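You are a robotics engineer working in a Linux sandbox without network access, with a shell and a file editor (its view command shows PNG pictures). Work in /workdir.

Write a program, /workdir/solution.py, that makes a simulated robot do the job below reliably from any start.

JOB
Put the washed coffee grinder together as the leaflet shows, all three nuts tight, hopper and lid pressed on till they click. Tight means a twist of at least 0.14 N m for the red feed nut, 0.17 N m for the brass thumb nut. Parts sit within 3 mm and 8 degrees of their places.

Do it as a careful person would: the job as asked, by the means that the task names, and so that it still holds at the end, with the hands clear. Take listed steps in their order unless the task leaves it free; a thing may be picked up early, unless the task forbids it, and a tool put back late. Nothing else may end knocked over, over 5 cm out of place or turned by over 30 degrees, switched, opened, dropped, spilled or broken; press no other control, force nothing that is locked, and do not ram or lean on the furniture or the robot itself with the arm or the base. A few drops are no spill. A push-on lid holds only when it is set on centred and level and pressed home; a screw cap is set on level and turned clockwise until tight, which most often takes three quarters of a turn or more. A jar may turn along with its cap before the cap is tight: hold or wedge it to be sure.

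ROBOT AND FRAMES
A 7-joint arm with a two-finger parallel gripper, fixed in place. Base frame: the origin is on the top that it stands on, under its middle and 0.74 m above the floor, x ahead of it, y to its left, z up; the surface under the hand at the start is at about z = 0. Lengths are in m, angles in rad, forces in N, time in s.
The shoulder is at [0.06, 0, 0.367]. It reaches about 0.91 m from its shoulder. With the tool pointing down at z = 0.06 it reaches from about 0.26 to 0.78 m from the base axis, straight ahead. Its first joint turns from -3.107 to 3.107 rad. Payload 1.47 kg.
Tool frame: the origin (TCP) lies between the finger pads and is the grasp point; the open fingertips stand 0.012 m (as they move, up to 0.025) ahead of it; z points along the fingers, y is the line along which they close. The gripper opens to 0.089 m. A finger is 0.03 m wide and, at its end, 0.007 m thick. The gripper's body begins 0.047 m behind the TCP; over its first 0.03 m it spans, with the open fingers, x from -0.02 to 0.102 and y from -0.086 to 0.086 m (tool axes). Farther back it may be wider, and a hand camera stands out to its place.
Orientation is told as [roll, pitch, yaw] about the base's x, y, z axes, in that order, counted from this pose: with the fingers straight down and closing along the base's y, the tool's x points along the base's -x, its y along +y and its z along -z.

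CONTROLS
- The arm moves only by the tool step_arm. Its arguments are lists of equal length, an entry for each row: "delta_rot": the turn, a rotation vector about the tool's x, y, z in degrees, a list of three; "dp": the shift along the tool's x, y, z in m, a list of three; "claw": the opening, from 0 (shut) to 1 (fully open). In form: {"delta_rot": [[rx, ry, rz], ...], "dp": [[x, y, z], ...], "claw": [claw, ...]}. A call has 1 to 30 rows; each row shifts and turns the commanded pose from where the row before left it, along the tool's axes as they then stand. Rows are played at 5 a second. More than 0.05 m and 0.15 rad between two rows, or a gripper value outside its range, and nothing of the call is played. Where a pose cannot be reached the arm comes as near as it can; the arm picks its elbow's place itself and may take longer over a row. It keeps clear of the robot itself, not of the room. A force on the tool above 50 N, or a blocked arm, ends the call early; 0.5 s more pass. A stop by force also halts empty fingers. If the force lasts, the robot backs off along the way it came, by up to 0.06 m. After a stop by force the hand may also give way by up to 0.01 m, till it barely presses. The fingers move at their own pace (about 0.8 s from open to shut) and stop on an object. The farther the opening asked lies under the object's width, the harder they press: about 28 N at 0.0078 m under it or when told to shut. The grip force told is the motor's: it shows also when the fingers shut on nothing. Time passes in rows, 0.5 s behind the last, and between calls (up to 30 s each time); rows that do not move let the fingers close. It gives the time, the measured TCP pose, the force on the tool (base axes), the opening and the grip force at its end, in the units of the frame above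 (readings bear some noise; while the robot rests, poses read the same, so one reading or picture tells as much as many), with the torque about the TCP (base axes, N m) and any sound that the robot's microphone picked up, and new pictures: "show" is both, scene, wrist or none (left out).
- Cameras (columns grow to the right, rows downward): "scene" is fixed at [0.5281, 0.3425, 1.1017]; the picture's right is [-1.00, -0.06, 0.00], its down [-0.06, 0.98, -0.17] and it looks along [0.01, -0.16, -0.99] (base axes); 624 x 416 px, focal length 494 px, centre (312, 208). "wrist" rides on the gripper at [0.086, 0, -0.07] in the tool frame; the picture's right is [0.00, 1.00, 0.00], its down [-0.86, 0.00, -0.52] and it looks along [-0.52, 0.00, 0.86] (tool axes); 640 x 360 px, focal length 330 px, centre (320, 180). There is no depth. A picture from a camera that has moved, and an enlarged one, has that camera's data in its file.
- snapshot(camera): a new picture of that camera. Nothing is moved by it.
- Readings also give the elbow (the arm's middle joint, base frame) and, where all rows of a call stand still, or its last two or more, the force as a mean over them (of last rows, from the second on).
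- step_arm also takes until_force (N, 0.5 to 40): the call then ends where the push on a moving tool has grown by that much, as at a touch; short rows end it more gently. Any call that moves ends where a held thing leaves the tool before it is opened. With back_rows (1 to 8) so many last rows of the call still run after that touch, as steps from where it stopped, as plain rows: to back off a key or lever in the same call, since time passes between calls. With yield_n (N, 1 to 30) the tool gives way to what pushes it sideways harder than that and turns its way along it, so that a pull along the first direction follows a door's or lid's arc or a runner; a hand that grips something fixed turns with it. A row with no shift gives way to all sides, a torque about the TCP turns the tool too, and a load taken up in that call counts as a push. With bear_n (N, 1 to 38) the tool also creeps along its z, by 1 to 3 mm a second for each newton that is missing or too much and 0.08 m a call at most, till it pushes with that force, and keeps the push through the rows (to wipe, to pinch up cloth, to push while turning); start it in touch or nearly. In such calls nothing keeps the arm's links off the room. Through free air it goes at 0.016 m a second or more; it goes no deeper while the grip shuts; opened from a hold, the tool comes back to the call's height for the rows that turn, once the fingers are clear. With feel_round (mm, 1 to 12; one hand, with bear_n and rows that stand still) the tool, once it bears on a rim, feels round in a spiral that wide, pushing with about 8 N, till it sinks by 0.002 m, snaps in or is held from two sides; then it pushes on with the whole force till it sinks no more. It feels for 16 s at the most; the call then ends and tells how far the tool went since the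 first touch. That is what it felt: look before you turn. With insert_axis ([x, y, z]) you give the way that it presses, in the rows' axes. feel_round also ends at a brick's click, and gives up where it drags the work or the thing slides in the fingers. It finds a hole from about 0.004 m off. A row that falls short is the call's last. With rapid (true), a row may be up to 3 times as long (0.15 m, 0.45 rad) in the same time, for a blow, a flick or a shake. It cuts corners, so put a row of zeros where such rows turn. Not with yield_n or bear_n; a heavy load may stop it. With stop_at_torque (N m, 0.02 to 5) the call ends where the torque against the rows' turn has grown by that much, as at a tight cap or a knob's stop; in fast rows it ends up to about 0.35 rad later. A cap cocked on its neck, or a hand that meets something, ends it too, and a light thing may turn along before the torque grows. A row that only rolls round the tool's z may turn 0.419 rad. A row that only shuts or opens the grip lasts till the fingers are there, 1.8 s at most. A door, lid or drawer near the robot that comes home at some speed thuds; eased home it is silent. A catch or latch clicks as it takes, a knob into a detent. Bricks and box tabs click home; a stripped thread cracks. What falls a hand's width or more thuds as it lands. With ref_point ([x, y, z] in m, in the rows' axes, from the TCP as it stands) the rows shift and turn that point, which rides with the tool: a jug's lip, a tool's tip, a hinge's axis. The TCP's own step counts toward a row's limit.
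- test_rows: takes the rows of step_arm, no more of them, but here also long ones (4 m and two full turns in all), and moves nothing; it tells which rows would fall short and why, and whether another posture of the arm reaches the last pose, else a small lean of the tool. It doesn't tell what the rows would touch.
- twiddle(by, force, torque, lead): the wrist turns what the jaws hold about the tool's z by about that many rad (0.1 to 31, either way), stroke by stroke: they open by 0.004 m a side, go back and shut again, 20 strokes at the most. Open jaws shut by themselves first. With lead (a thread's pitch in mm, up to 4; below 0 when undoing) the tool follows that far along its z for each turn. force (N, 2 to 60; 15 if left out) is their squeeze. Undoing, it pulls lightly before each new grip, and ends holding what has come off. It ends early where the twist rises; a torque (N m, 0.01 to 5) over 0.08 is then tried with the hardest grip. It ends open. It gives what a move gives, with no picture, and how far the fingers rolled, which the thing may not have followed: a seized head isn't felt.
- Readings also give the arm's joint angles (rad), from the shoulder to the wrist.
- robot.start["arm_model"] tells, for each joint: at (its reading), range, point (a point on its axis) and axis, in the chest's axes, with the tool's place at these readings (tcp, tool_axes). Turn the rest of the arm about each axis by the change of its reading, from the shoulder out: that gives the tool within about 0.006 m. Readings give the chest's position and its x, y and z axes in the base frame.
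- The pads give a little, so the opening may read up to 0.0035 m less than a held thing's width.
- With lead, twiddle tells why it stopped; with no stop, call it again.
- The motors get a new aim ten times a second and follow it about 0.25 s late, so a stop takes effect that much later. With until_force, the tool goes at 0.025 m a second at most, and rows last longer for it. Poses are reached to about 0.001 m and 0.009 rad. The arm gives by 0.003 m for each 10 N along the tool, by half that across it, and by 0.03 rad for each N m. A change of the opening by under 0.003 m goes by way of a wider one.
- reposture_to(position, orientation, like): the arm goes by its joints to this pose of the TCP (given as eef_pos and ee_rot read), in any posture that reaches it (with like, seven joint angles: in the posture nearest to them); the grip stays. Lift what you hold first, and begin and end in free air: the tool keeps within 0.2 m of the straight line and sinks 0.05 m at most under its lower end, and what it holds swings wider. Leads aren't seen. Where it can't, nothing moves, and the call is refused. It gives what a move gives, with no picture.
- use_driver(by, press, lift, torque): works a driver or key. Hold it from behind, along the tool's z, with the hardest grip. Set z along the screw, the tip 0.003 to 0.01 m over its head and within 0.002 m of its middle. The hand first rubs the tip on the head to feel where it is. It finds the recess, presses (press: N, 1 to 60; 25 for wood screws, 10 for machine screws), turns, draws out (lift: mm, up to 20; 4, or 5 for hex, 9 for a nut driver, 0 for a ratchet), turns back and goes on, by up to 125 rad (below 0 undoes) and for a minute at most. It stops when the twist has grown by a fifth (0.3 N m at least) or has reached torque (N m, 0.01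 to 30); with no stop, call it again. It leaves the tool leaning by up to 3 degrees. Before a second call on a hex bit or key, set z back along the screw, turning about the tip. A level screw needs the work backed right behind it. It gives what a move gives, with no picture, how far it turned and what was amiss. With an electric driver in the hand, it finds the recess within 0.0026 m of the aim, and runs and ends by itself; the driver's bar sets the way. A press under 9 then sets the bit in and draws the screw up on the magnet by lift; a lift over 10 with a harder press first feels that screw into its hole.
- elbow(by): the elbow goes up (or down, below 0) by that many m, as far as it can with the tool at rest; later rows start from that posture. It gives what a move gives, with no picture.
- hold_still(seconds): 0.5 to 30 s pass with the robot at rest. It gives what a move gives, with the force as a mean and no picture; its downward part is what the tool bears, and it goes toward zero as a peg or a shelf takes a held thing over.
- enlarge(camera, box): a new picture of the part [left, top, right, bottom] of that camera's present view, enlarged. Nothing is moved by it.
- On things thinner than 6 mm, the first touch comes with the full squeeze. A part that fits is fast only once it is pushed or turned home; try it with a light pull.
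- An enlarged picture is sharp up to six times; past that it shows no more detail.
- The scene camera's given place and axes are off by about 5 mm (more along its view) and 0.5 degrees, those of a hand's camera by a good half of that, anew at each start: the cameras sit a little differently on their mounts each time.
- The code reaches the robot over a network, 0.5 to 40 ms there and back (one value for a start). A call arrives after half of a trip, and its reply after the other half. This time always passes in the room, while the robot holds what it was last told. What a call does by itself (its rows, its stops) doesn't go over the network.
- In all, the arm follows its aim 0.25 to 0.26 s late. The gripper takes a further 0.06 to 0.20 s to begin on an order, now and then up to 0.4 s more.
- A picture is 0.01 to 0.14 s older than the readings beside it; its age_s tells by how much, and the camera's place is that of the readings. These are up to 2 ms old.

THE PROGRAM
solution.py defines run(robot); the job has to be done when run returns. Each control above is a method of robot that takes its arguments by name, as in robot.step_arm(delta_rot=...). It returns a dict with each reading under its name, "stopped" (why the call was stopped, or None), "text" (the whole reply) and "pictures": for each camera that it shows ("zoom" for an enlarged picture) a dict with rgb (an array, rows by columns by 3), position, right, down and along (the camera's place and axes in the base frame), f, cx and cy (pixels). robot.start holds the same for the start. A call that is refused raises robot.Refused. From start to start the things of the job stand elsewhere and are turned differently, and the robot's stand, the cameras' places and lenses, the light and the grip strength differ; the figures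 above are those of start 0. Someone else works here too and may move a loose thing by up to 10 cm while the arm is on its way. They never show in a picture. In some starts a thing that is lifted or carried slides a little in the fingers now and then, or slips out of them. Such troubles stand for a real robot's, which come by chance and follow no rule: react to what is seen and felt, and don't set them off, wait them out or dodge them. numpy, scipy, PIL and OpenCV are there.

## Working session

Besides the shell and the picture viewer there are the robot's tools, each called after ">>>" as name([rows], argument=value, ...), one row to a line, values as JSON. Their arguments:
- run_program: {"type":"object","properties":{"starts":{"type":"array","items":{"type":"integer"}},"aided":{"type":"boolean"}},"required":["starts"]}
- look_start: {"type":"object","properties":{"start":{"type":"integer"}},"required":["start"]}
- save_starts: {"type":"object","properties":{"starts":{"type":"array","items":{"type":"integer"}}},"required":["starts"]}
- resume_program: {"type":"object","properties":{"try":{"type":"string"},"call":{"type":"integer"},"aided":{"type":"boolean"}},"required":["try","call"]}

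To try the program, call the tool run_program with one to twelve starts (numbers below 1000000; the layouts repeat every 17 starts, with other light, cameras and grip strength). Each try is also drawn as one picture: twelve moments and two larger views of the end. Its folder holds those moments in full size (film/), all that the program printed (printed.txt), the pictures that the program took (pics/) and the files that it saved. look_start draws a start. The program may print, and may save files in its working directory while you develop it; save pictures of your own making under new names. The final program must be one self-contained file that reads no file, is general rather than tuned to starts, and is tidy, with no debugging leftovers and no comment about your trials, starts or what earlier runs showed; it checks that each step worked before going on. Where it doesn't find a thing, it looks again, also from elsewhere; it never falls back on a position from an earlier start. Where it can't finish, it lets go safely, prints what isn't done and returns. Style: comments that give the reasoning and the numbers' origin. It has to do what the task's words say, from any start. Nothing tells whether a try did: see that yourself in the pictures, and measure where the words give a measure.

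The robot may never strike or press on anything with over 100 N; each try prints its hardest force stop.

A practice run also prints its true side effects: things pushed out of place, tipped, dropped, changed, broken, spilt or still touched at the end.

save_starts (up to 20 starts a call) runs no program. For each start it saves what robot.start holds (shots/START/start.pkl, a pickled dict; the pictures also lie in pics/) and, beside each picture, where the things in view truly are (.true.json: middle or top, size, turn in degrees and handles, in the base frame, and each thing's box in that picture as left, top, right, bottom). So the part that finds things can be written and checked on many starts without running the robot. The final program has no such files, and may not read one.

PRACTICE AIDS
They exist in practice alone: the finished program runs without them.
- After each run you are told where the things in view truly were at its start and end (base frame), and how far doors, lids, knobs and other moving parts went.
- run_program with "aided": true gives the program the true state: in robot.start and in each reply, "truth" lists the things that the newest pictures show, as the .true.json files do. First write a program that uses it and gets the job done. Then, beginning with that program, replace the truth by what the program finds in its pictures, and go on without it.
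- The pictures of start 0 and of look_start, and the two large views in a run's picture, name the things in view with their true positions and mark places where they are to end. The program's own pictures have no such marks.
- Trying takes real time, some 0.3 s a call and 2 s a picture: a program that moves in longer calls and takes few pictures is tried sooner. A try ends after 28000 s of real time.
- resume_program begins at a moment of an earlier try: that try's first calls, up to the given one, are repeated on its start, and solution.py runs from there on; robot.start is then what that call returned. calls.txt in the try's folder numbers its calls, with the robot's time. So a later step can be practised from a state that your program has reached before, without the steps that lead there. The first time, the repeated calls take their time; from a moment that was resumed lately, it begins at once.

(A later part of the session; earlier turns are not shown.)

```bash
cd /workdir; cat runs/019_start12/log.txt | cut -c1-330
```

```text
   survey t88 wall 172 #58 p [296.9 210.  363.2] err [-0.66  0.76  0.44] w 88.8 F [-0.3  0.4  0.3] tw -0.0 lean 0.3 q7 -0.1
   base [ 367.11 -124.48   -0.  ] r[ -0.    -0.   -48.01] parts 14
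   fit1 fit_mount share 0.91 delta [-0.23 -0.08  0.  ] r[ 0. -0.  0.] 
   fit2 fit_mount share 0.94 delta [ 1.83 -1.46  0.  ] r[-0.   -0.    0.31] 
   fit3 fit_mount share 0.89 delta [-0.05 -0.02 -0.  ] r[-0.   -0.    0.03] 
   fit4 fit_mount share 0.82 delta [-0.01 -0.01 -0.  ] r[ 0.   -0.   -0.18] 
   fit5 fit_mount share 0.81 delta [-0.13  0.01  0.  ] r[ 0.   -0.    0.04] 
   fit6 fit_mount share 0.81 delta [-0.05  0.    0.  ] r[ 0.   -0.   -0.05] 
   fit7 fit_mount share 0.82 delta [-0.04 -0.    0.  ] r[ 0.   -0.   -0.01] 
   fit8 fit_mount share 0.78 delta [ 0.01 -0.    0.  ] r[ 0.   -0.    0.03] 
   calibrated t141 wall 202 #88 p [ 377.1 -120.6  164.7] err [ 0.74 -0.94 -0.3 ] w 88.8 F [ 0.1  0.2 -0.5] tw 2.3 lean 0.0 q7 -2.1
   base [ 376.34 -119.66    0.  ] r[  0.    -0.   -47.19] mount [ 0.89 -1.38  1.33] r[ 0.2   0.01 -0.12] [-9.23 -4.82 -0.  ]
ring burr [ 0.71 -0.26] (array([-0.38,  0.7 ,  0.04,  0.09,  0.  ,  0.  ]), -1)
grinder lid [0.17 0.17] (array([ 1.01,  0.2 ,  0.04, -1.01,  0.  , -0.2 ]), -1)
cone burr [ 0.66 -0.36] (array([-0.54,  0.7 ,  0.03,  0.1 ,  0.  ,  0.  ]), -1)
orange scale ring [ 0.17 -0.08] (array([-0.62,  0.13,  0.03,  0.88,  0.  , -0.4 ]), -1)
   fit9 measure share 0.98 delta [ 0.02  0.08 -0.  ] r[-0.  0. -0.] 
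   picked spacer sleeve t163 wall 220 #107 p [438.  -11.4 121.1] err [-0.88 -1.16 -0.9 ] w 17.5 F [-0.5 -0.3 -0.7] tw 1.3 lean -0.0 q7 -1.5
   fit10 fit_base share 0.81 delta [ 0.6  0.4 -0. ] r[ 0.   -0.   -0.11] 
   fit11 look_in_hand share 0.84 delta [0.08 0.11 0.69] r[ 0.01 -0.28 -0.  ] 
   over t174 [-60.18  -0.09 137.51] r[ -0.27   0.22 -45.2 ] F [-0.6  0.4  0.7]
offset 0
   start t176 [-60.09  -0.28 137.41] r[  0.07  -0.12 -45.15] F [ 0.6 -0.4  0. ]
   bear 6 t177 [-59.6   -0.05 132.61] r[  0.07  -0.12 -45.15] F [-0.1  0.2  0.8]
time_s: 177.1
eef_pos: [0.3354, -0.0757, 0.1626]
ee_rot: [0.001, 0.007, 2.839]
force: [-0.1, 0.2, 0.8]
mean force: [-0.18, 0.4, 0.57]
wrist_torque: [0.02, 0.0, -0.02]
width: 0.0175
gripper_force: 27.8
joint angles: [0.164, -0.326, -0.499, 2.889, -0.297, 0.553, 0.243]
elbow: [0.0137, -0.0314, 0.6588]
joints allow a turn about the tool's z of: [3.84, -3.84]
chest position: [-0.0002, 0.0, 0.3669]
chest axes: [[1.0, 0.0, 0.0], [0.0, 1.0, 0.0], [0.0, 0.0, 1.0]]
     > t188.6 z 99.6 w 17.5 stopped in row 2: it sank and bears again, or is held from two sides; the commanded pose is now the measured one {'the tool went since the first touch': [-0.0001, 0.001, -0.0001]}
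   bear 6 t189 [-60.08   0.32  69.62] r[  0.39  -0.66 -45.2 ] F [-0.8 -0.7  1. ]
0]]
stopped in row 2: it sank and bears again, or is held from two sides; the commanded pose is now the measured one
   eased t189 wall 248 #123 p [335.  -74.7 101.6] err [-0.1  0.2  0. ] w 17.5 F [ 0.7  0.5 -0.9] tw -0.0 lean 0.0 q7 0.1
   up t192 wall 251 #124 p [335.1 -75.2 191. ] err [-0.12  0.22  0.01] w 17.5 F [-0.1 -0.1  0.5] tw -0.0 lean 0.0 q7 0.3
   fit12 look_in_hand share 0.97 delta [-0.83  0.02  0.64] r[ 0.13 -1.03  0.  ] 
offset 1.2
   start t196 [-60.24   1.29 137.86] r[  0.19   0.04 -45.14] F [0.7 0.4 0.6]
   bear 6 t197 [-60.46   1.03 134.36] r[ -0.07   0.09 -45.09] F [-1.3 -0.3  4.5]
     > t206.3 z 98.2 w 17.3  {'the tool went since the first touch': [-0.0014, -0.0006, -0.0667]}
   bear 6 t206 [-60.59   0.09  67.56] r[  1.34  -0.11 -45.12] F [-4.6  3.6 18.7]
02, 0.0001, 1.0]]
   eased t207 wall 268 #133 p [334.6 -75.4  98.2] err [-0.1 -0.2 -2. ] w 17.3 F [0.2 1.6 6. ] tw -0.0 lean 0.0 q7 0.0
   up t210 wall 270 #134 p [333.9 -75.  188.1] err [-1.81  0.5  -3.54] w 17.3 F [ 0.5  0.1 -0.8] tw -0.0 lean 0.0 q7 0.3
   fit13 look_in_hand share 0.93 delta [-0.76 -0.01 -0.79] r[ 0.05 -1.32  0.  ] 
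offset 2.5
   start t213 [-60.31   2.2  137.43] r[ -0.03   0.05 -44.69] F [ 0.2 -0.8 -0.3]
   bear 6 t214 [-59.52   3.18 134.73] r[  0.06  -0.02 -44.81] F [-0.5  0.4  4.7]
     > t223.6 z 98.1 w 17.3  {'the tool went since the first touch': [-0.0043, -0.0011, -0.0662]}
   bear 6 t224 [-61.24  -0.7   68.23] r[  0.65  -0.61 -44.7 ] F [ 3.6 -1.2 -1.1]
0]]
   eased t224 wall 295 #142 p [334.5 -75.  100.6] err [0.2 0.  0.5] w 17.3 F [ 3.9 -1.9 -1. ] tw -0.0 lean 0.1 q7 0.1
   up t227 wall 300 #143 p [335.1 -75.4 190.8] err [-0.97  0.21 -0.07] w 17.3 F [ 0.5 -0.1 -0.2] tw -0.0 lean 0.0 q7 0.3
   fit14 look_in_hand share 0.96 delta [-0.02  0.01 -0.72] r[ 0.03 -0.92  0.  ] 
   fit15 look_in_hand share 0.96 delta [ 0.18  0.   -0.17] r[-0.02 -0.23 -0.  ] 
     > t236.8 z 27.6 w 17.3 stopped in row 17: touch 
   set down tilt 0 t240 wall 324 #152 p [ 364.5 -277.7  118.9] err [-0.7  0.7 -0.7] w 29.6 F [ 0.1 -0.2 -0.2] tw 0.0 lean 0.1 q7 -0.3
   fit16 measure share 0.90 delta [ 0. -0. -0.] r[ 0.   -0.   -0.05] 
   picked grounds sweeper t256 wall 346 #164 p [ 268.8 -224.   127.8] err [ 0.1  -0.13  0.82] w 20.8 F [ 0.4 -0.7 -0.4] tw -0.1 lean -0.0 q7 0.3
   fit17 fit_base share 0.80 delta [ 0.47  0.33 -0.  ] r[-0.   -0.    0.47] 
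   fit18 look_in_hand share 0.81 delta [-0.32  0.12  0.3 ] r[ 0.05 -0.05 -0.24] 
   over t267 [  0.45  -0.04 124.3 ] r[  0.02  -0.12 179.97] F [-0.1  0.  -0.3]
offset 0
   start t270 [ -0.19   0.15 123.9 ] r[  -0.02    0.12 -179.98] F [-0.7  0.3 -0.1]
   bear 6 t271 [ -0.55  -0.71 119.4 ] r[  0.11   0.03 179.91] F [ 0.   0.6 -0.6]
time_s: 271.4
eef_pos: [0.3756, -0.1196, 0.1545]
ee_rot: [0.0, 0.0, -2.929]
force: [0.0, 0.6, -0.6]
mean force: [0.21, 0.04, -0.57]
wrist_torque: [0.0, -0.01, 0.01]
width: 0.0208
gripper_force: 27.5
joint angles: [0.639, -0.157, -1.045, 2.714, -0.276, 0.524, -0.375]
elbow: [0.0735, -0.0486, 0.6587]
joints allow a turn about the tool's z of: [3.491, -3.316]
chest position: [-0.0002, 0.0, 0.3669]
chest axes: [[1.0, 0.0, 0.0], [0.0, 1.0, 0.0], [0.0, 0.0, 1.0]]
     > t282.5 z 104.3 w 20.8 stopped in row 2: it sank and bears again, or is held from two sides; the commanded pose is now the measured one {'the tool went since the first touch': [-0.0007, 0.0001, -0.0004]}
   bear 6 t282 [-0.51 -0.21 69.21] r[ -0.75  -0.19 179.51] F [ 0.4 -0.3 -0.2]
0]]
stopped in row 2: it sank and bears again, or is held from two sides; the commanded pose is now the measured one
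   eased t283 wall 400 #183 p [ 375.8 -119.2  105.6] err [ 0.1 -0.1 -0.7] w 20.8 F [1.  0.4 0. ] tw 0.6 lean 0.0 q7 -0.9
   up t285 wall 405 #184 p [ 375.7 -119.5  182.1] err [-0.75 -0.    0.  ] w 20.8 F [-0.4  1.1  0. ] tw 0.6 lean 0.0 q7 -0.3
   fit19 look_in_hand share 0.79 delta [-0.22  0.01 -0.31] r[ 0.06 -0.24 -0.21] 
offset 1.0
   start t289 [ -0.15   0.84 124.11] r[  -0.06   -0.29 -179.94] F [-0.7 -0.1  0.1]
   bear 6 t290 [ -0.14   0.95 118.91] r[  -0.21   -0.2  -179.88] F [-0.9 -0.6  0.4]
     > t302.6 z 104.3 w 20.8 stopped in row 2: it sank and bears again, or is held from two sides; the commanded pose is now the measured one {'the tool went since the first touch': [-0.0008, -0.0004, 0.0]}
   bear 6 t303 [ 0.   -0.42 69.51] r[  0.15  -0.08 179.83] F [-0.4  0.   0. ]
0]]
stopped in row 2: it sank and bears again, or is held from two sides; the commanded pose is now the measured one
   eased t303 wall 447 #192 p [ 376.1 -119.9  106.2] err [-0.2 -0.1 -0.1] w 20.8 F [-0.3  0.2  0.7] tw 0.6 lean 0.0 q7 -0.9
   up t305 wall 452 #193 p [ 376.8 -119.4  181.8] err [0.21 0.04 0.01] w 20.8 F [-0.9 -0.2  0.3] tw 0.6 lean 0.0 q7 -0.2
   fit20 look_in_hand share 0.79 delta [ 0.03 -0.   -0.13] r[ 0.    0.01 -0.08] 
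offset 2.5
   start t308 [ -0.43   2.45 124.05] r[  0.29  -0.19 179.91] F [-0.1 -0.6  0.1]
   bear 6 t309 [  0.36   3.23 121.55] r[  0.35   0.09 179.91] F [-3.2 -0.2 10. ]
     > t317.6 z 107.0 w 20.8  {'the tool went since the first touch': [-0.0059, -0.0017, -0.0493]}
   bear 6 t318 [ 1.01  0.92 72.6 ] r[   7.58    8.69 -179.58] F [-0.8 -2.5  1.4]
0]]
   eased t318 wall 482 #200 p [ 373.4 -119.7  107.4] err [-0.1  0.  -1.6] w 20.8 F [ 1.6 -2.8 -4.1] tw 0.6 lean 0.1 q7 -1.2
   up t320 wall 487 #201 p [ 376.6 -119.2  181.3] err [ 0.03  0.25 -0.35] w 20.8 F [ 0.3 -0.1  0.4] tw 0.6 lean 0.0 q7 -0.3
   fit21 look_in_hand share 0.67 delta [-0.13 -0.07  0.2 ] r[ 0.01 -0.71 -0.37] 
   fit22 look_in_hand share 0.69 delta [ 0.21  0.   -0.02] r[-0.   -0.99  0.17] 
     > t331.7 z 34.8 w 20.8 stopped in row 17: touch 
   set down tilt 0 t335 wall 513 #210 p [ 266.5 -237.8  125.9] err [-2.4  0.  -0.9] w 32.9 F [-0.1 -0.8 -0.9] tw 0.0 lean 0.0 q7 0.3
```

```bash
cd /workdir; ls -la src dev; wc -l src/*.py; cat src/a_head.py src/b_shapes.py src/c_parts.py
```

```text
dev:
total 108
drwxr-xr-x  2 agent agent 4096 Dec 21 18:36 .
drwxr-xr-x 10 agent agent 4096 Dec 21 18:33 ..
-rw-r--r--  1 agent agent 3856 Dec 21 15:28 base0.py
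-rwxr-xr-x  1 agent agent  154 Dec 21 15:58 build.sh
-rw-r--r--  1 agent agent 1935 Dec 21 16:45 cands.py
-rw-r--r--  1 agent agent 2111 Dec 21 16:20 common.py
-rw-r--r--  1 agent agent 4011 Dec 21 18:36 dbg.py
-rw-r--r--  1 agent agent 1463 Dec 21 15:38 fit_base.py
-rw-r--r--  1 agent agent 1043 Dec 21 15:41 fit_base2.py
-rw-r--r--  1 agent agent 1352 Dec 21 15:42 fit_base3.py
-rw-r--r--  1 agent agent 1197 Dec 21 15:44 fit_base4.py
-rw-r--r--  1 agent agent 1329 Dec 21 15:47 fit_base5.py
-rw-r--r--  1 agent agent 4062 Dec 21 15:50 fit_parts.py
-rw-r--r--  1 agent agent 6186 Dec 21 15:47 shapefit.py
-rw-r--r--  1 agent agent 1843 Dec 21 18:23 t_cal.py
-rw-r--r--  1 agent agent  783 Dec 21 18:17 t_hand.py
-rw-r--r--  1 agent agent 1525 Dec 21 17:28 t_plan.py
-rw-r--r--  1 agent agent 1092 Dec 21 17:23 t_rests.py
-rw-r--r--  1 agent agent 1516 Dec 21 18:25 t_right.py
-rw-r--r--  1 agent agent  707 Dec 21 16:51 t_scan.py
-rw-r--r--  1 agent agent 1183 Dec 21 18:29 t_seat.py
-rw-r--r--  1 agent agent  980 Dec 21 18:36 x_feel.py
-rw-r--r--  1 agent agent 3024 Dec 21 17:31 x_first.py
-rw-r--r--  1 agent agent  849 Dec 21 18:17 x_hand.py
-rw-r--r--  1 agent agent 2722 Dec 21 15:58 x_motion.py
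-rw-r--r--  1 agent agent 1016 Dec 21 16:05 x_survey.py

src:
total 120
drwxr-xr-x  2 agent agent  4096 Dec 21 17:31 .
drwxr-xr-x 10 agent agent  4096 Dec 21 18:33 ..
-rw-r--r--  1 agent agent  1838 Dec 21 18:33 a_head.py
-rw-r--r--  1 agent agent  6973 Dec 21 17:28 b_shapes.py
-rw-r--r--  1 agent agent  7345 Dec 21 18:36 c_parts.py
-rw-r--r--  1 agent agent  8356 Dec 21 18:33 d_arm.py
-rw-r--r--  1 agent agent  6952 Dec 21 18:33 e_sight.py
-rw-r--r--  1 agent agent  4491 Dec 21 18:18 f_room.py
-rw-r--r--  1 agent agent 11643 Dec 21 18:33 g_scan.py
-rw-r--r--  1 agent agent  2686 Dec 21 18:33 h_eyes.py
-rw-r--r--  1 agent agent 15722 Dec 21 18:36 i_job.py
-rw-r--r--  1 agent agent 16945 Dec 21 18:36 j_build.py
-rw-r--r--  1 agent agent  8857 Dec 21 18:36 k_fit.py
   89 src/a_head.py
  161 src/b_shapes.py
  138 src/c_parts.py
  195 src/d_arm.py
  140 src/e_sight.py
   90 src/f_room.py
  215 src/g_scan.py
   50 src/h_eyes.py
  316 src/i_job.py
  327 src/j_build.py
  202 src/k_fit.py
 1923 total
"""Assembles the coffee grinder in the order of its leaflet."""
import itertools

import cv2
import numpy as np
from scipy.spatial.transform import Rotation

MM = 1e-3
QUARTER, HALF, WHOLE = np.pi / 2, np.pi, 2 * np.pi
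UP = np.array([0.0, 0.0, 1.0])


class Trouble(Exception):
    """A step did not work; the message says what was seen or felt."""


class Slipped(Trouble):
    """The part has left the fingers."""


# ------------------------------------------------------------------ poses

def rot(vector):
    angle = norm(vector)
    x, y, z = np.asarray(vector) / max(angle, 1e-12)
    K = np.array([[0, -z, y], [z, 0, -x], [-y, x, 0]])
    return np.eye(3) + np.sin(angle) * K + (1 - np.cos(angle)) * K @ K


def rotvec(matrix):
    return Rotation.from_matrix(matrix[:3, :3]).as_rotvec()


def pose(place=(0, 0, 0), axes=np.eye(3)):
    T = np.eye(4)
    T[:3, :3], T[:3, 3] = axes, place
    return T


def flat(x, y, yaw=0.0, z=0.0):
    """The pose of something that stands upright."""
    return pose((x, y, z), rot(UP * yaw))


def inv(T):
    return pose(-T[:3, :3].T @ T[:3, 3], T[:3, :3].T)


def apply(T, points):
    return np.asarray(points) @ T[:3, :3].T + T[:3, 3]


def shifted(T, by):
    return pose(T[:3, 3] + by, T[:3, :3])


def at_height(T, z):
    return shifted(T, UP * (z - T[2, 3]))


def yaw_of(T):
    return np.arctan2(T[1, 0], T[0, 0])


def tilt_of(T):
    return np.arccos(np.clip(T[2, 2], -1, 1))


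def stands(T):
    return tilt_of(T) < 0.1


def apart(A, B):
    """The level distance between two poses."""
    return norm(A[:2, 3] - B[:2, 3])


def close(A, B, shift, turn):
    return norm((A - B)[:3, 3]) < shift and norm(rotvec(inv(A) @ B)) < turn


def wrap(angle, period=2 * np.pi):
    return (angle + period / 2) % period - period / 2


def norm(v):
    return float(np.linalg.norm(v))



# ----------------------------------------------------------------- shapes

class Outline:
    """A polygon (mm) with a fast test for points well inside it."""
    CELL = 0.1

    def __init__(self, corners):
        self.corners = np.array(corners, float)
        self.mask = None

    def contains(self, u, v, grow):
        if self.mask is None:
            self.origin = self.corners.min(0) - 1
            cells = (self.corners - self.origin) / self.CELL
            mask = np.zeros(cells.max(0).astype(int)[::-1] + 11, np.uint8)
            cv2.fillPoly(mask, [np.round(cells).astype(np.int32)], 1)
            change = cv2.dilate if grow else cv2.erode
            self.mask = change(mask, np.ones((5, 5), np.uint8)).astype(bool)
        h, w = self.mask.shape
        col = np.clip((u - self.origin[0]) / self.CELL + 0.5, 0, w - 1).astype(int)
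        row = np.clip((v - self.origin[1]) / self.CELL + 0.5, 0, h - 1).astype(int)
        return self.mask[row, col]


def line(a, b, step):
    """Points along a straight edge, each with the edge's direction."""
    a, b = np.asarray(a, float), np.asarray(b, float)
    length = norm(b - a)
    n = int(length / step + 0.37)
    along = (np.arange(n) + 0.5) / max(n, 1)
    return np.hstack([a + np.outer(along, b - a),
                      np.tile((b - a) / max(length, 1e-9), (n, 1))])


class Lathe:
    """A profile of (radius, height) points, turned about an upright axis.
    A point with a third entry is a corner too soft to show as an edge."""

    def __init__(self, profile, x=0.0, cut=False):
        self.sharp = [p for p in profile if len(p) == 2 and p[0] > 0]
        self.profile = np.array([p[:2] for p in profile], float)
        self.outline = Outline([(r if r > 0 else -1, z) for r, z in self.profile])
        self.x, self.cut = x, cut

    def contains(self, p):
        return self.outline.contains(np.hypot(p[..., 0] - self.x, p[..., 1]),
                                     p[..., 2], self.cut)

    def creases(self, step):
        found = []
        for r, z in self.sharp:
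            n = max(20, int(2 * np.pi * r / step + 0.37))
            a = np.arange(n) * 2 * np.pi / n
            c, s = np.cos(a), np.sin(a)
            found.append(np.c_[r * c + self.x, r * s, np.full(n, z), -s, c, np.zeros(n)])
        return found

    def contours(self, eye, step):
        """Where the line of sight grazes a wall, the wall shows an edge too."""
        found = []
        away = np.hypot(eye[0] - self.x, eye[1]) + 1e-9
        bearing = np.arctan2(eye[1], eye[0] - self.x)
        for (r0, z0), (r1, z1) in zip(self.profile, self.profile[1:]):
            if z1 - z0 > 1.5 and r0 > 0 and not self.cut:
                cosine = (r0 + (r1 - r0) / (z1 - z0) * (eye[2] - z0)) / away
                if abs(cosine) < 0.98:
                    for a in bearing + np.array([1, -1]) * np.arccos(cosine):
                        c, s = np.cos(a), np.sin(a)
                        found.append(line((r0 * c + self.x, r0 * s, z0),
                                          (r1 * c + self.x, r1 * s, z1), step))
        return found


class Prism:
    """An outline drawn out from lo to hi: upward, or along x for a (y, z) one."""

    def __init__(self, corners, lo, hi, along_x=False, cut=False):
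        self.outline, self.lo, self.hi, self.cut = Outline(corners), lo, hi, cut
        self.order = [1, 2, 0] if along_x else [0, 1, 2]

    def contains(self, p):
        u, v, w = (p[..., i] for i in self.order)
        slack = 0.2 if self.cut else -0.2
        return ((w > self.lo - slack) & (w < self.hi + slack)
                & self.outline.contains(u, v, self.cut))

    def contours(self, eye, step):
        return []

    def creases(self, step):
        back, found = np.argsort(self.order), []
        corners = self.outline.corners
        for a, b in zip(corners, np.roll(corners, 1, 0)):
            for p, q in ((np.r_[a, self.lo], np.r_[b, self.lo]),
                         (np.r_[a, self.hi], np.r_[b, self.hi]),
                         (np.r_[a, self.lo], np.r_[a, self.hi])):
                found.append(line(p[back], q[back], step))
        return found


def box(x0, x1, y0, y1, z0, z1, cut=False):
    return Prism([(x0, y0), (x1, y0), (x1, y1), (x0, y1)], z0, z1, cut=cut)


class Shape:
    """Solids and cuts, given in mm; the methods speak metres."""

    def __init__(self, *solids):
        self.solids = solids
        self.lumps = [np.vstack(s.creases(4.0) + s.contours(np.array([1e3, 0, 0]), 4.0))[:, :3] * MM
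                      for s in solids if not s.cut]
        self.points = np.vstack(self.lumps)
        self.lo, self.hi = self.points.min(0), self.points.max(0)
        self.height = self.hi[2]
        self.radius = np.hypot(*self.points[:, :2].T).max()
        self.step = max(0.8, self.radius / MM / 50)
        edges = np.vstack([e for s in solids for e in s.creases(self.step)])
        # A true edge has the solid right beside it, which a cut's need not.
        around = 0.7 * np.array(list(itertools.product((-1, 1), repeat=3)))
        self.creases = edges[self.contains(edges[:, None, :3] + around).any(1)]
        self.sketches = {}
        grid = np.stack(np.meshgrid(*np.linspace(self.lo, self.hi, 30).T), -1).reshape(-1, 3)
        self.weight = grid[self.contains(grid / MM)].mean(0)  # its centre of gravity

    def contains(self, p):
        inside = np.zeros(p.shape[:-1], bool)
        for s in self.solids:
            inside = inside & ~s.contains(p) if s.cut else inside | s.contains(p)
        return inside

    def hides(self, points, eye):
        """Which of the points have the shape between them and the eye."""
        p, ray = points / MM, eye / MM - points / MM
        ray /= np.linalg.norm(ray, axis=1, keepdims=True)
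        safe = np.where(np.abs(ray) < 1e-9, 1e-9, ray)
        t0, t1 = (self.lo / MM - 1 - p) / safe, (self.hi / MM + 1 - p) / safe
        near = np.maximum(np.minimum(t0, t1).max(1), 0.4)
        far = np.maximum(t0, t1).min(1)
        hidden, meets = np.zeros(len(p), bool), far > near
        if meets.any():
            t = near[meets, None] + (far - near)[meets, None] * np.linspace(0, 1, 36) ** 1.5
            hidden[meets] = self.contains(p[meets, None] + t[..., None] * ray[meets, None]).any(1)
        return hidden

    def edges(self, eye, most=2000):
        """Points and directions of the edges that show from the eye."""
        e = np.vstack([self.creases]
                      + [e for s in self.solids for e in s.contours(eye / MM, self.step)])
        e = e[::1 + len(e) // most]
        e = e[~self.hides(e[:, :3] * MM, eye)]
        return e[:, :3] * MM, e[:, 3:]

    def sketch(self, eye):
        """Fewer edges, as seen from about that way, kept for the next search."""
        way = tuple(np.round(5 * eye / norm(eye)))
        if way not in self.sketches:
            self.sketches[way] = self.edges(np.array(way) / 8, most=280)
        return self.sketches[way]


# ------------------------------------------------------------------ parts
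# Sizes are in mm, measured in close pictures from the hand camera. Each part's
# origin is under its axis, at its foot. The base's x runs through its studs,
# and its pocket is on the -y side.

def stud(x, top):
    return Lathe([(0, 68, 0), (3.92, 68, 0), (3.92, top - 1.2, 0), (3.0, top), (0, top)], x)


def tube(radius, bore, height, outer_chamfer, inner_chamfer):
    return Lathe([(bore, 0), (radius, 0), (radius, height - outer_chamfer),
                  (radius - outer_chamfer, height), (bore + inner_chamfer, height),
                  (bore, height - inner_chamfer, 0)])


def square_hole(height):
    return box(-4.85, 4.85, -4.85, 4.85, -1, height, cut=True)


def stud_holes(radius, height):
    return [Lathe([(0, 0), (radius, 0, 0), (radius, height), (0, height)], x, cut=True)
            for x in (-60, 60)]


def vane(turn):
    corners = np.array([(-23.9, -1, 0), (23.9, -1, 0), (23.9, 1, 0), (-23.9, 1, 0)])
    return Prism((corners @ rot(UP * turn).T)[:, :2], 1, 8.6)


BASE = Shape(
    box(-79.2, 79.2, -44.35, 54.1, 0, 65.2),  # as its rounded edges appear
    Lathe([(26.5, 68, 0), (29.9, 68, 0), (29.9, 81.4, 0), (29.5, 81.8), (26.5, 81.8)]),
    stud(-60, 136.2), stud(60, 136.2), stud(0, 122.1), box(-4.43, 4.43, -4.43, 4.43, 68, 107.3),
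    box(-17.7, 17.7, -57.8, -44, 34, 55.7), box(-12.55, 12.55, -54.6, -48.5, 36, 55.7, cut=True))
CHUTE_SIDE = [(18.25, 18), (18.25, 32.2), (-1.6, 32.2), (-19.6, 14.1), (-19.6, 0), (-13.7, 0),
              (4.3, 18)]
CHUTE = Shape(
    Prism(CHUTE_SIDE, 11.1, 13.8, along_x=True), Prism(CHUTE_SIDE, -13.8, -11.1, along_x=True),
    Prism([(18.25, 18), (18.25, 20.9), (2.4, 20.9), (-19.6, 0.3), (-13.7, 0), (4.3, 18)],
          -11.1, 11.1, along_x=True),
    box(-11.9, 11.9, 11.85, 16.7, 0, 19))
SWEEPER = Shape(Lathe([(0, 0), (24.7, 0), (24.7, 2.9), (10.5, 2.9), (10.5, 20), (0, 20)]),
                vane(np.pi / 4), vane(-np.pi / 4), square_hole(20))
CONE = Shape(Lathe([(0, 0), (15.25, 0), (15.25, 7.6), (9.7, 18), (0, 18)]), square_hole(18))
RED_NUT = Shape(tube(10.76, 4.3, 19, 0.9, 0.7))
SLEEVE = Shape(tube(8.93, 4.62, 20, 0.5, 0.4))
CARRIER = Shape(
    Lathe([(19.1, 0), (29.05, 0), (29.05, 21.9), (24.36, 21.9), (24.36, 11.4), (19.1, 11.4)]),
    box(-5.2, 5.2, 23, 35, 11.4, 21.9, cut=True), box(-5.2, 5.2, -35, -23, 11.4, 21.9, cut=True),
    box(27, 71.6, -11.8, 11.8, 7.9, 17.5), box(-71.6, -27, -11.8, 11.8, 7.9, 17.5),
    *[Lathe([(0, 17.5, 0), (8.7, 17.5, 0), (8.7, 34), (0, 34)], x) for x in (-60, 60)],
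    *stud_holes(4.67, 34))
RING_BURR = Shape(Lathe([(16, 0, 0), (22.45, 0), (22.45, 21.8), (18.9, 21.8), (13.9, 6)]),
                  box(-3.5, 3.5, 21, 28.1, 2.5, 8.8), box(-3.5, 3.5, -28.1, -21, 2.5, 8.8))
PLATE = Shape(
    Lathe([(17.3, 0), (29, 0), (29, 5), (21.4, 5), (21.4, 21.8), (17.9, 21.8), (17.3, 20.8, 0)]),
    box(27, 71.9, -11.9, 11.9, 0, 5.2), box(-71.9, -27, -11.9, 11.9, 0, 5.2),
    *stud_holes(4.53, 5.2))
BRASS_NUT = Shape(Lathe([(4.17, 0, 0), (8.5, 0), (8.5, 4.9, 0), (12.4, 4.9), (12.4, 15),
                         (11.4, 16), (4.97, 16), (4.17, 15.2, 0)]))
SCALE_RING = Shape(tube(28, 22.33, 13, 0.7, 1.1))
HOPPER = Shape(Lathe([(13.6, 0), (17, 0), (17, 10, 0), (22, 10), (22, 14), (28.1, 30, 0),
                      (28.1, 68), (25.1, 68), (25.1, 30, 0), (13.6, 14)]))
LID = Shape(Lathe([(0, 0), (23, 0), (24.5, 7.2, 0), (28.96, 7.2), (28.96, 11), (7.95, 12, 0),
                   (9.3, 24.2), (7.54, 26), (0, 26)]))
# The leaflet is a board that leans back, its lower edge at -y.
LEAFLET = Shape(Prism([(-96.5, 1), (-94, 0), (96.5, 263), (94, 265)], -210, 210, along_x=True))


ANY_WAY = np.arange(24) * WHOLE / 24
ACROSS, ALONG = np.array([0, HALF]), np.array([QUARTER, -QUARTER])
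ASKEW = np.add.outer(ACROSS, [-0.55, -0.3, 0, 0.3, 0.55]).ravel()  # as far as the arms allow


class Grip:
    """One way to hold a part, in mm: how wide it is there, and how high over
    its foot the fingertips end and the pads bear. ways are the hand's
    headings, from the part's x."""

    def __init__(self, width, tips, bears, ways=ANY_WAY):
        self.width, self.tips, self.bears, self.ways = width * MM, tips * MM, bears * MM, ways


class Kind:
    """What there is to know about one kind of part; lengths are given in mm.

    core: the radius of its widest round patch, seen from above
    period: the turn after which it looks the same; 0 if it is round
    hue: log(red / blue) and log(red / green), less those of the table
    grips: the first is for fitting it, any others for fetching it
    seats: its places on the base, as (x, y, z of its foot)
    entry: how high over its seat it meets its stud, shaft or socket
    lies: the other ways in which it can come to rest (those in which its centre
        of gravity is lowest), in degrees about its x, or about its x and y"""

    def __init__(self, name, shape, core, period, hue, grips=(), seats=(), entry=0, lies=()):
        self.name, self.shape, self.period, self.grips = name, shape, period, grips
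        self.hue, self.core, self.entry = np.array(hue), core * MM, entry * MM
        self.seats = [pose(np.array(seat) * MM) for seat in seats]
        self.rests = [set_on(shape, pose(axes=rot(np.radians(np.r_[turn, 0, 0][:3]))), 0)
                      for turn in (0,) + tuple(lies)]


def set_on(shape, T, level):
    """The pose, raised or lowered till the shape touches that level."""
    return shifted(T, UP * (level - apply(T, shape.points)[:, 2].min()))


REVERSIBLE = (RED_NUT, SLEEVE, SCALE_RING)  # alike at both ends
THREADED, CLICKING = (RED_NUT, BRASS_NUT), (HOPPER, LID)
GRINDER = Kind("grinder base", BASE, 62, WHOLE, (0.3, 0.16))
STEPS = [  # in the leaflet's order
    Kind("grounds chute", CHUTE, 17, WHOLE, (0.23, 0.12),
         [Grip(27.6, 20, 27, ALONG), Grip(37, 2, 16, ACROSS)], [(0, -66, 38)], 18,
         [135, -85, 180, (0, 90), (0, -90)]),
    Kind("grounds sweeper", SWEEPER, 25, QUARTER, (0.45, 0.2),
         [Grip(21, 10, 18), Grip(49.4, 1.5, 2)], [(0, 0, 70)], 52, [130, 180]),
    Kind("cone burr", CONE, 15, QUARTER, (0.05, 0.03),
         [Grip(30.5, 1.5, 6.5)], [(0, 0, 90)], 32, [118, 180]),
    Kind("red feed nut", RED_NUT, 11, 0, (0.93, 0.7),
         [Grip(21.5, 4, 13)], [(0, 0, 108)], 14, [90]),
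    Kind("spacer sleeve", SLEEVE, 9, 0, (0.21, 0.11),
         [Grip(17.9, 5, 14)], [(-60, 0, 70), (60, 0, 70)], 66, [90]),
    Kind("burr carrier", CARRIER, 29, HALF, (0.3, 0.13),
         [Grip(57.5, 6, 15, ASKEW)], [(0, 0, 82)], 46, [149, 180, 90]),
    Kind("ring burr", RING_BURR, 23, HALF, (0.1, 0.06),
         [Grip(45, 12, 19)], [(0, 0, 94)], 34, [180, (0, 90)]),
    Kind("throat plate", PLATE, 29, HALF, (0.3, 0.15),
         [Grip(42.8, 7, 16), Grip(58, 1.5, 3, ASKEW)], [(0, 0, 116)], 20, [180, 114]),
    Kind("brass thumb nut", BRASS_NUT, 12.4, 0, (1.2, 0.33),
         [Grip(24.8, 4, 12)], [(-60, 0, 121.5), (60, 0, 121.5)], 15, [180, 90, 51]),
    Kind("orange scale ring", SCALE_RING, 28, 0, (0.8, 0.38),
         [Grip(56, 2, 9)], [(0, 0, 121.5)], 17, [90]),
    Kind("bean hopper", HOPPER, 28, 0, (0.45, 0.21),
         [Grip(56.2, 40, 54)], [(0, 0, 128.5)], 10, [84, 180]),
    Kind("grinder lid", LID, 29, 0, (0.32, 0.16),
         [Grip(18.6, 13.5, 23), Grip(57.9, 3, 9)], [(0, 0, 189.5)], 7, [145, 180])]
```

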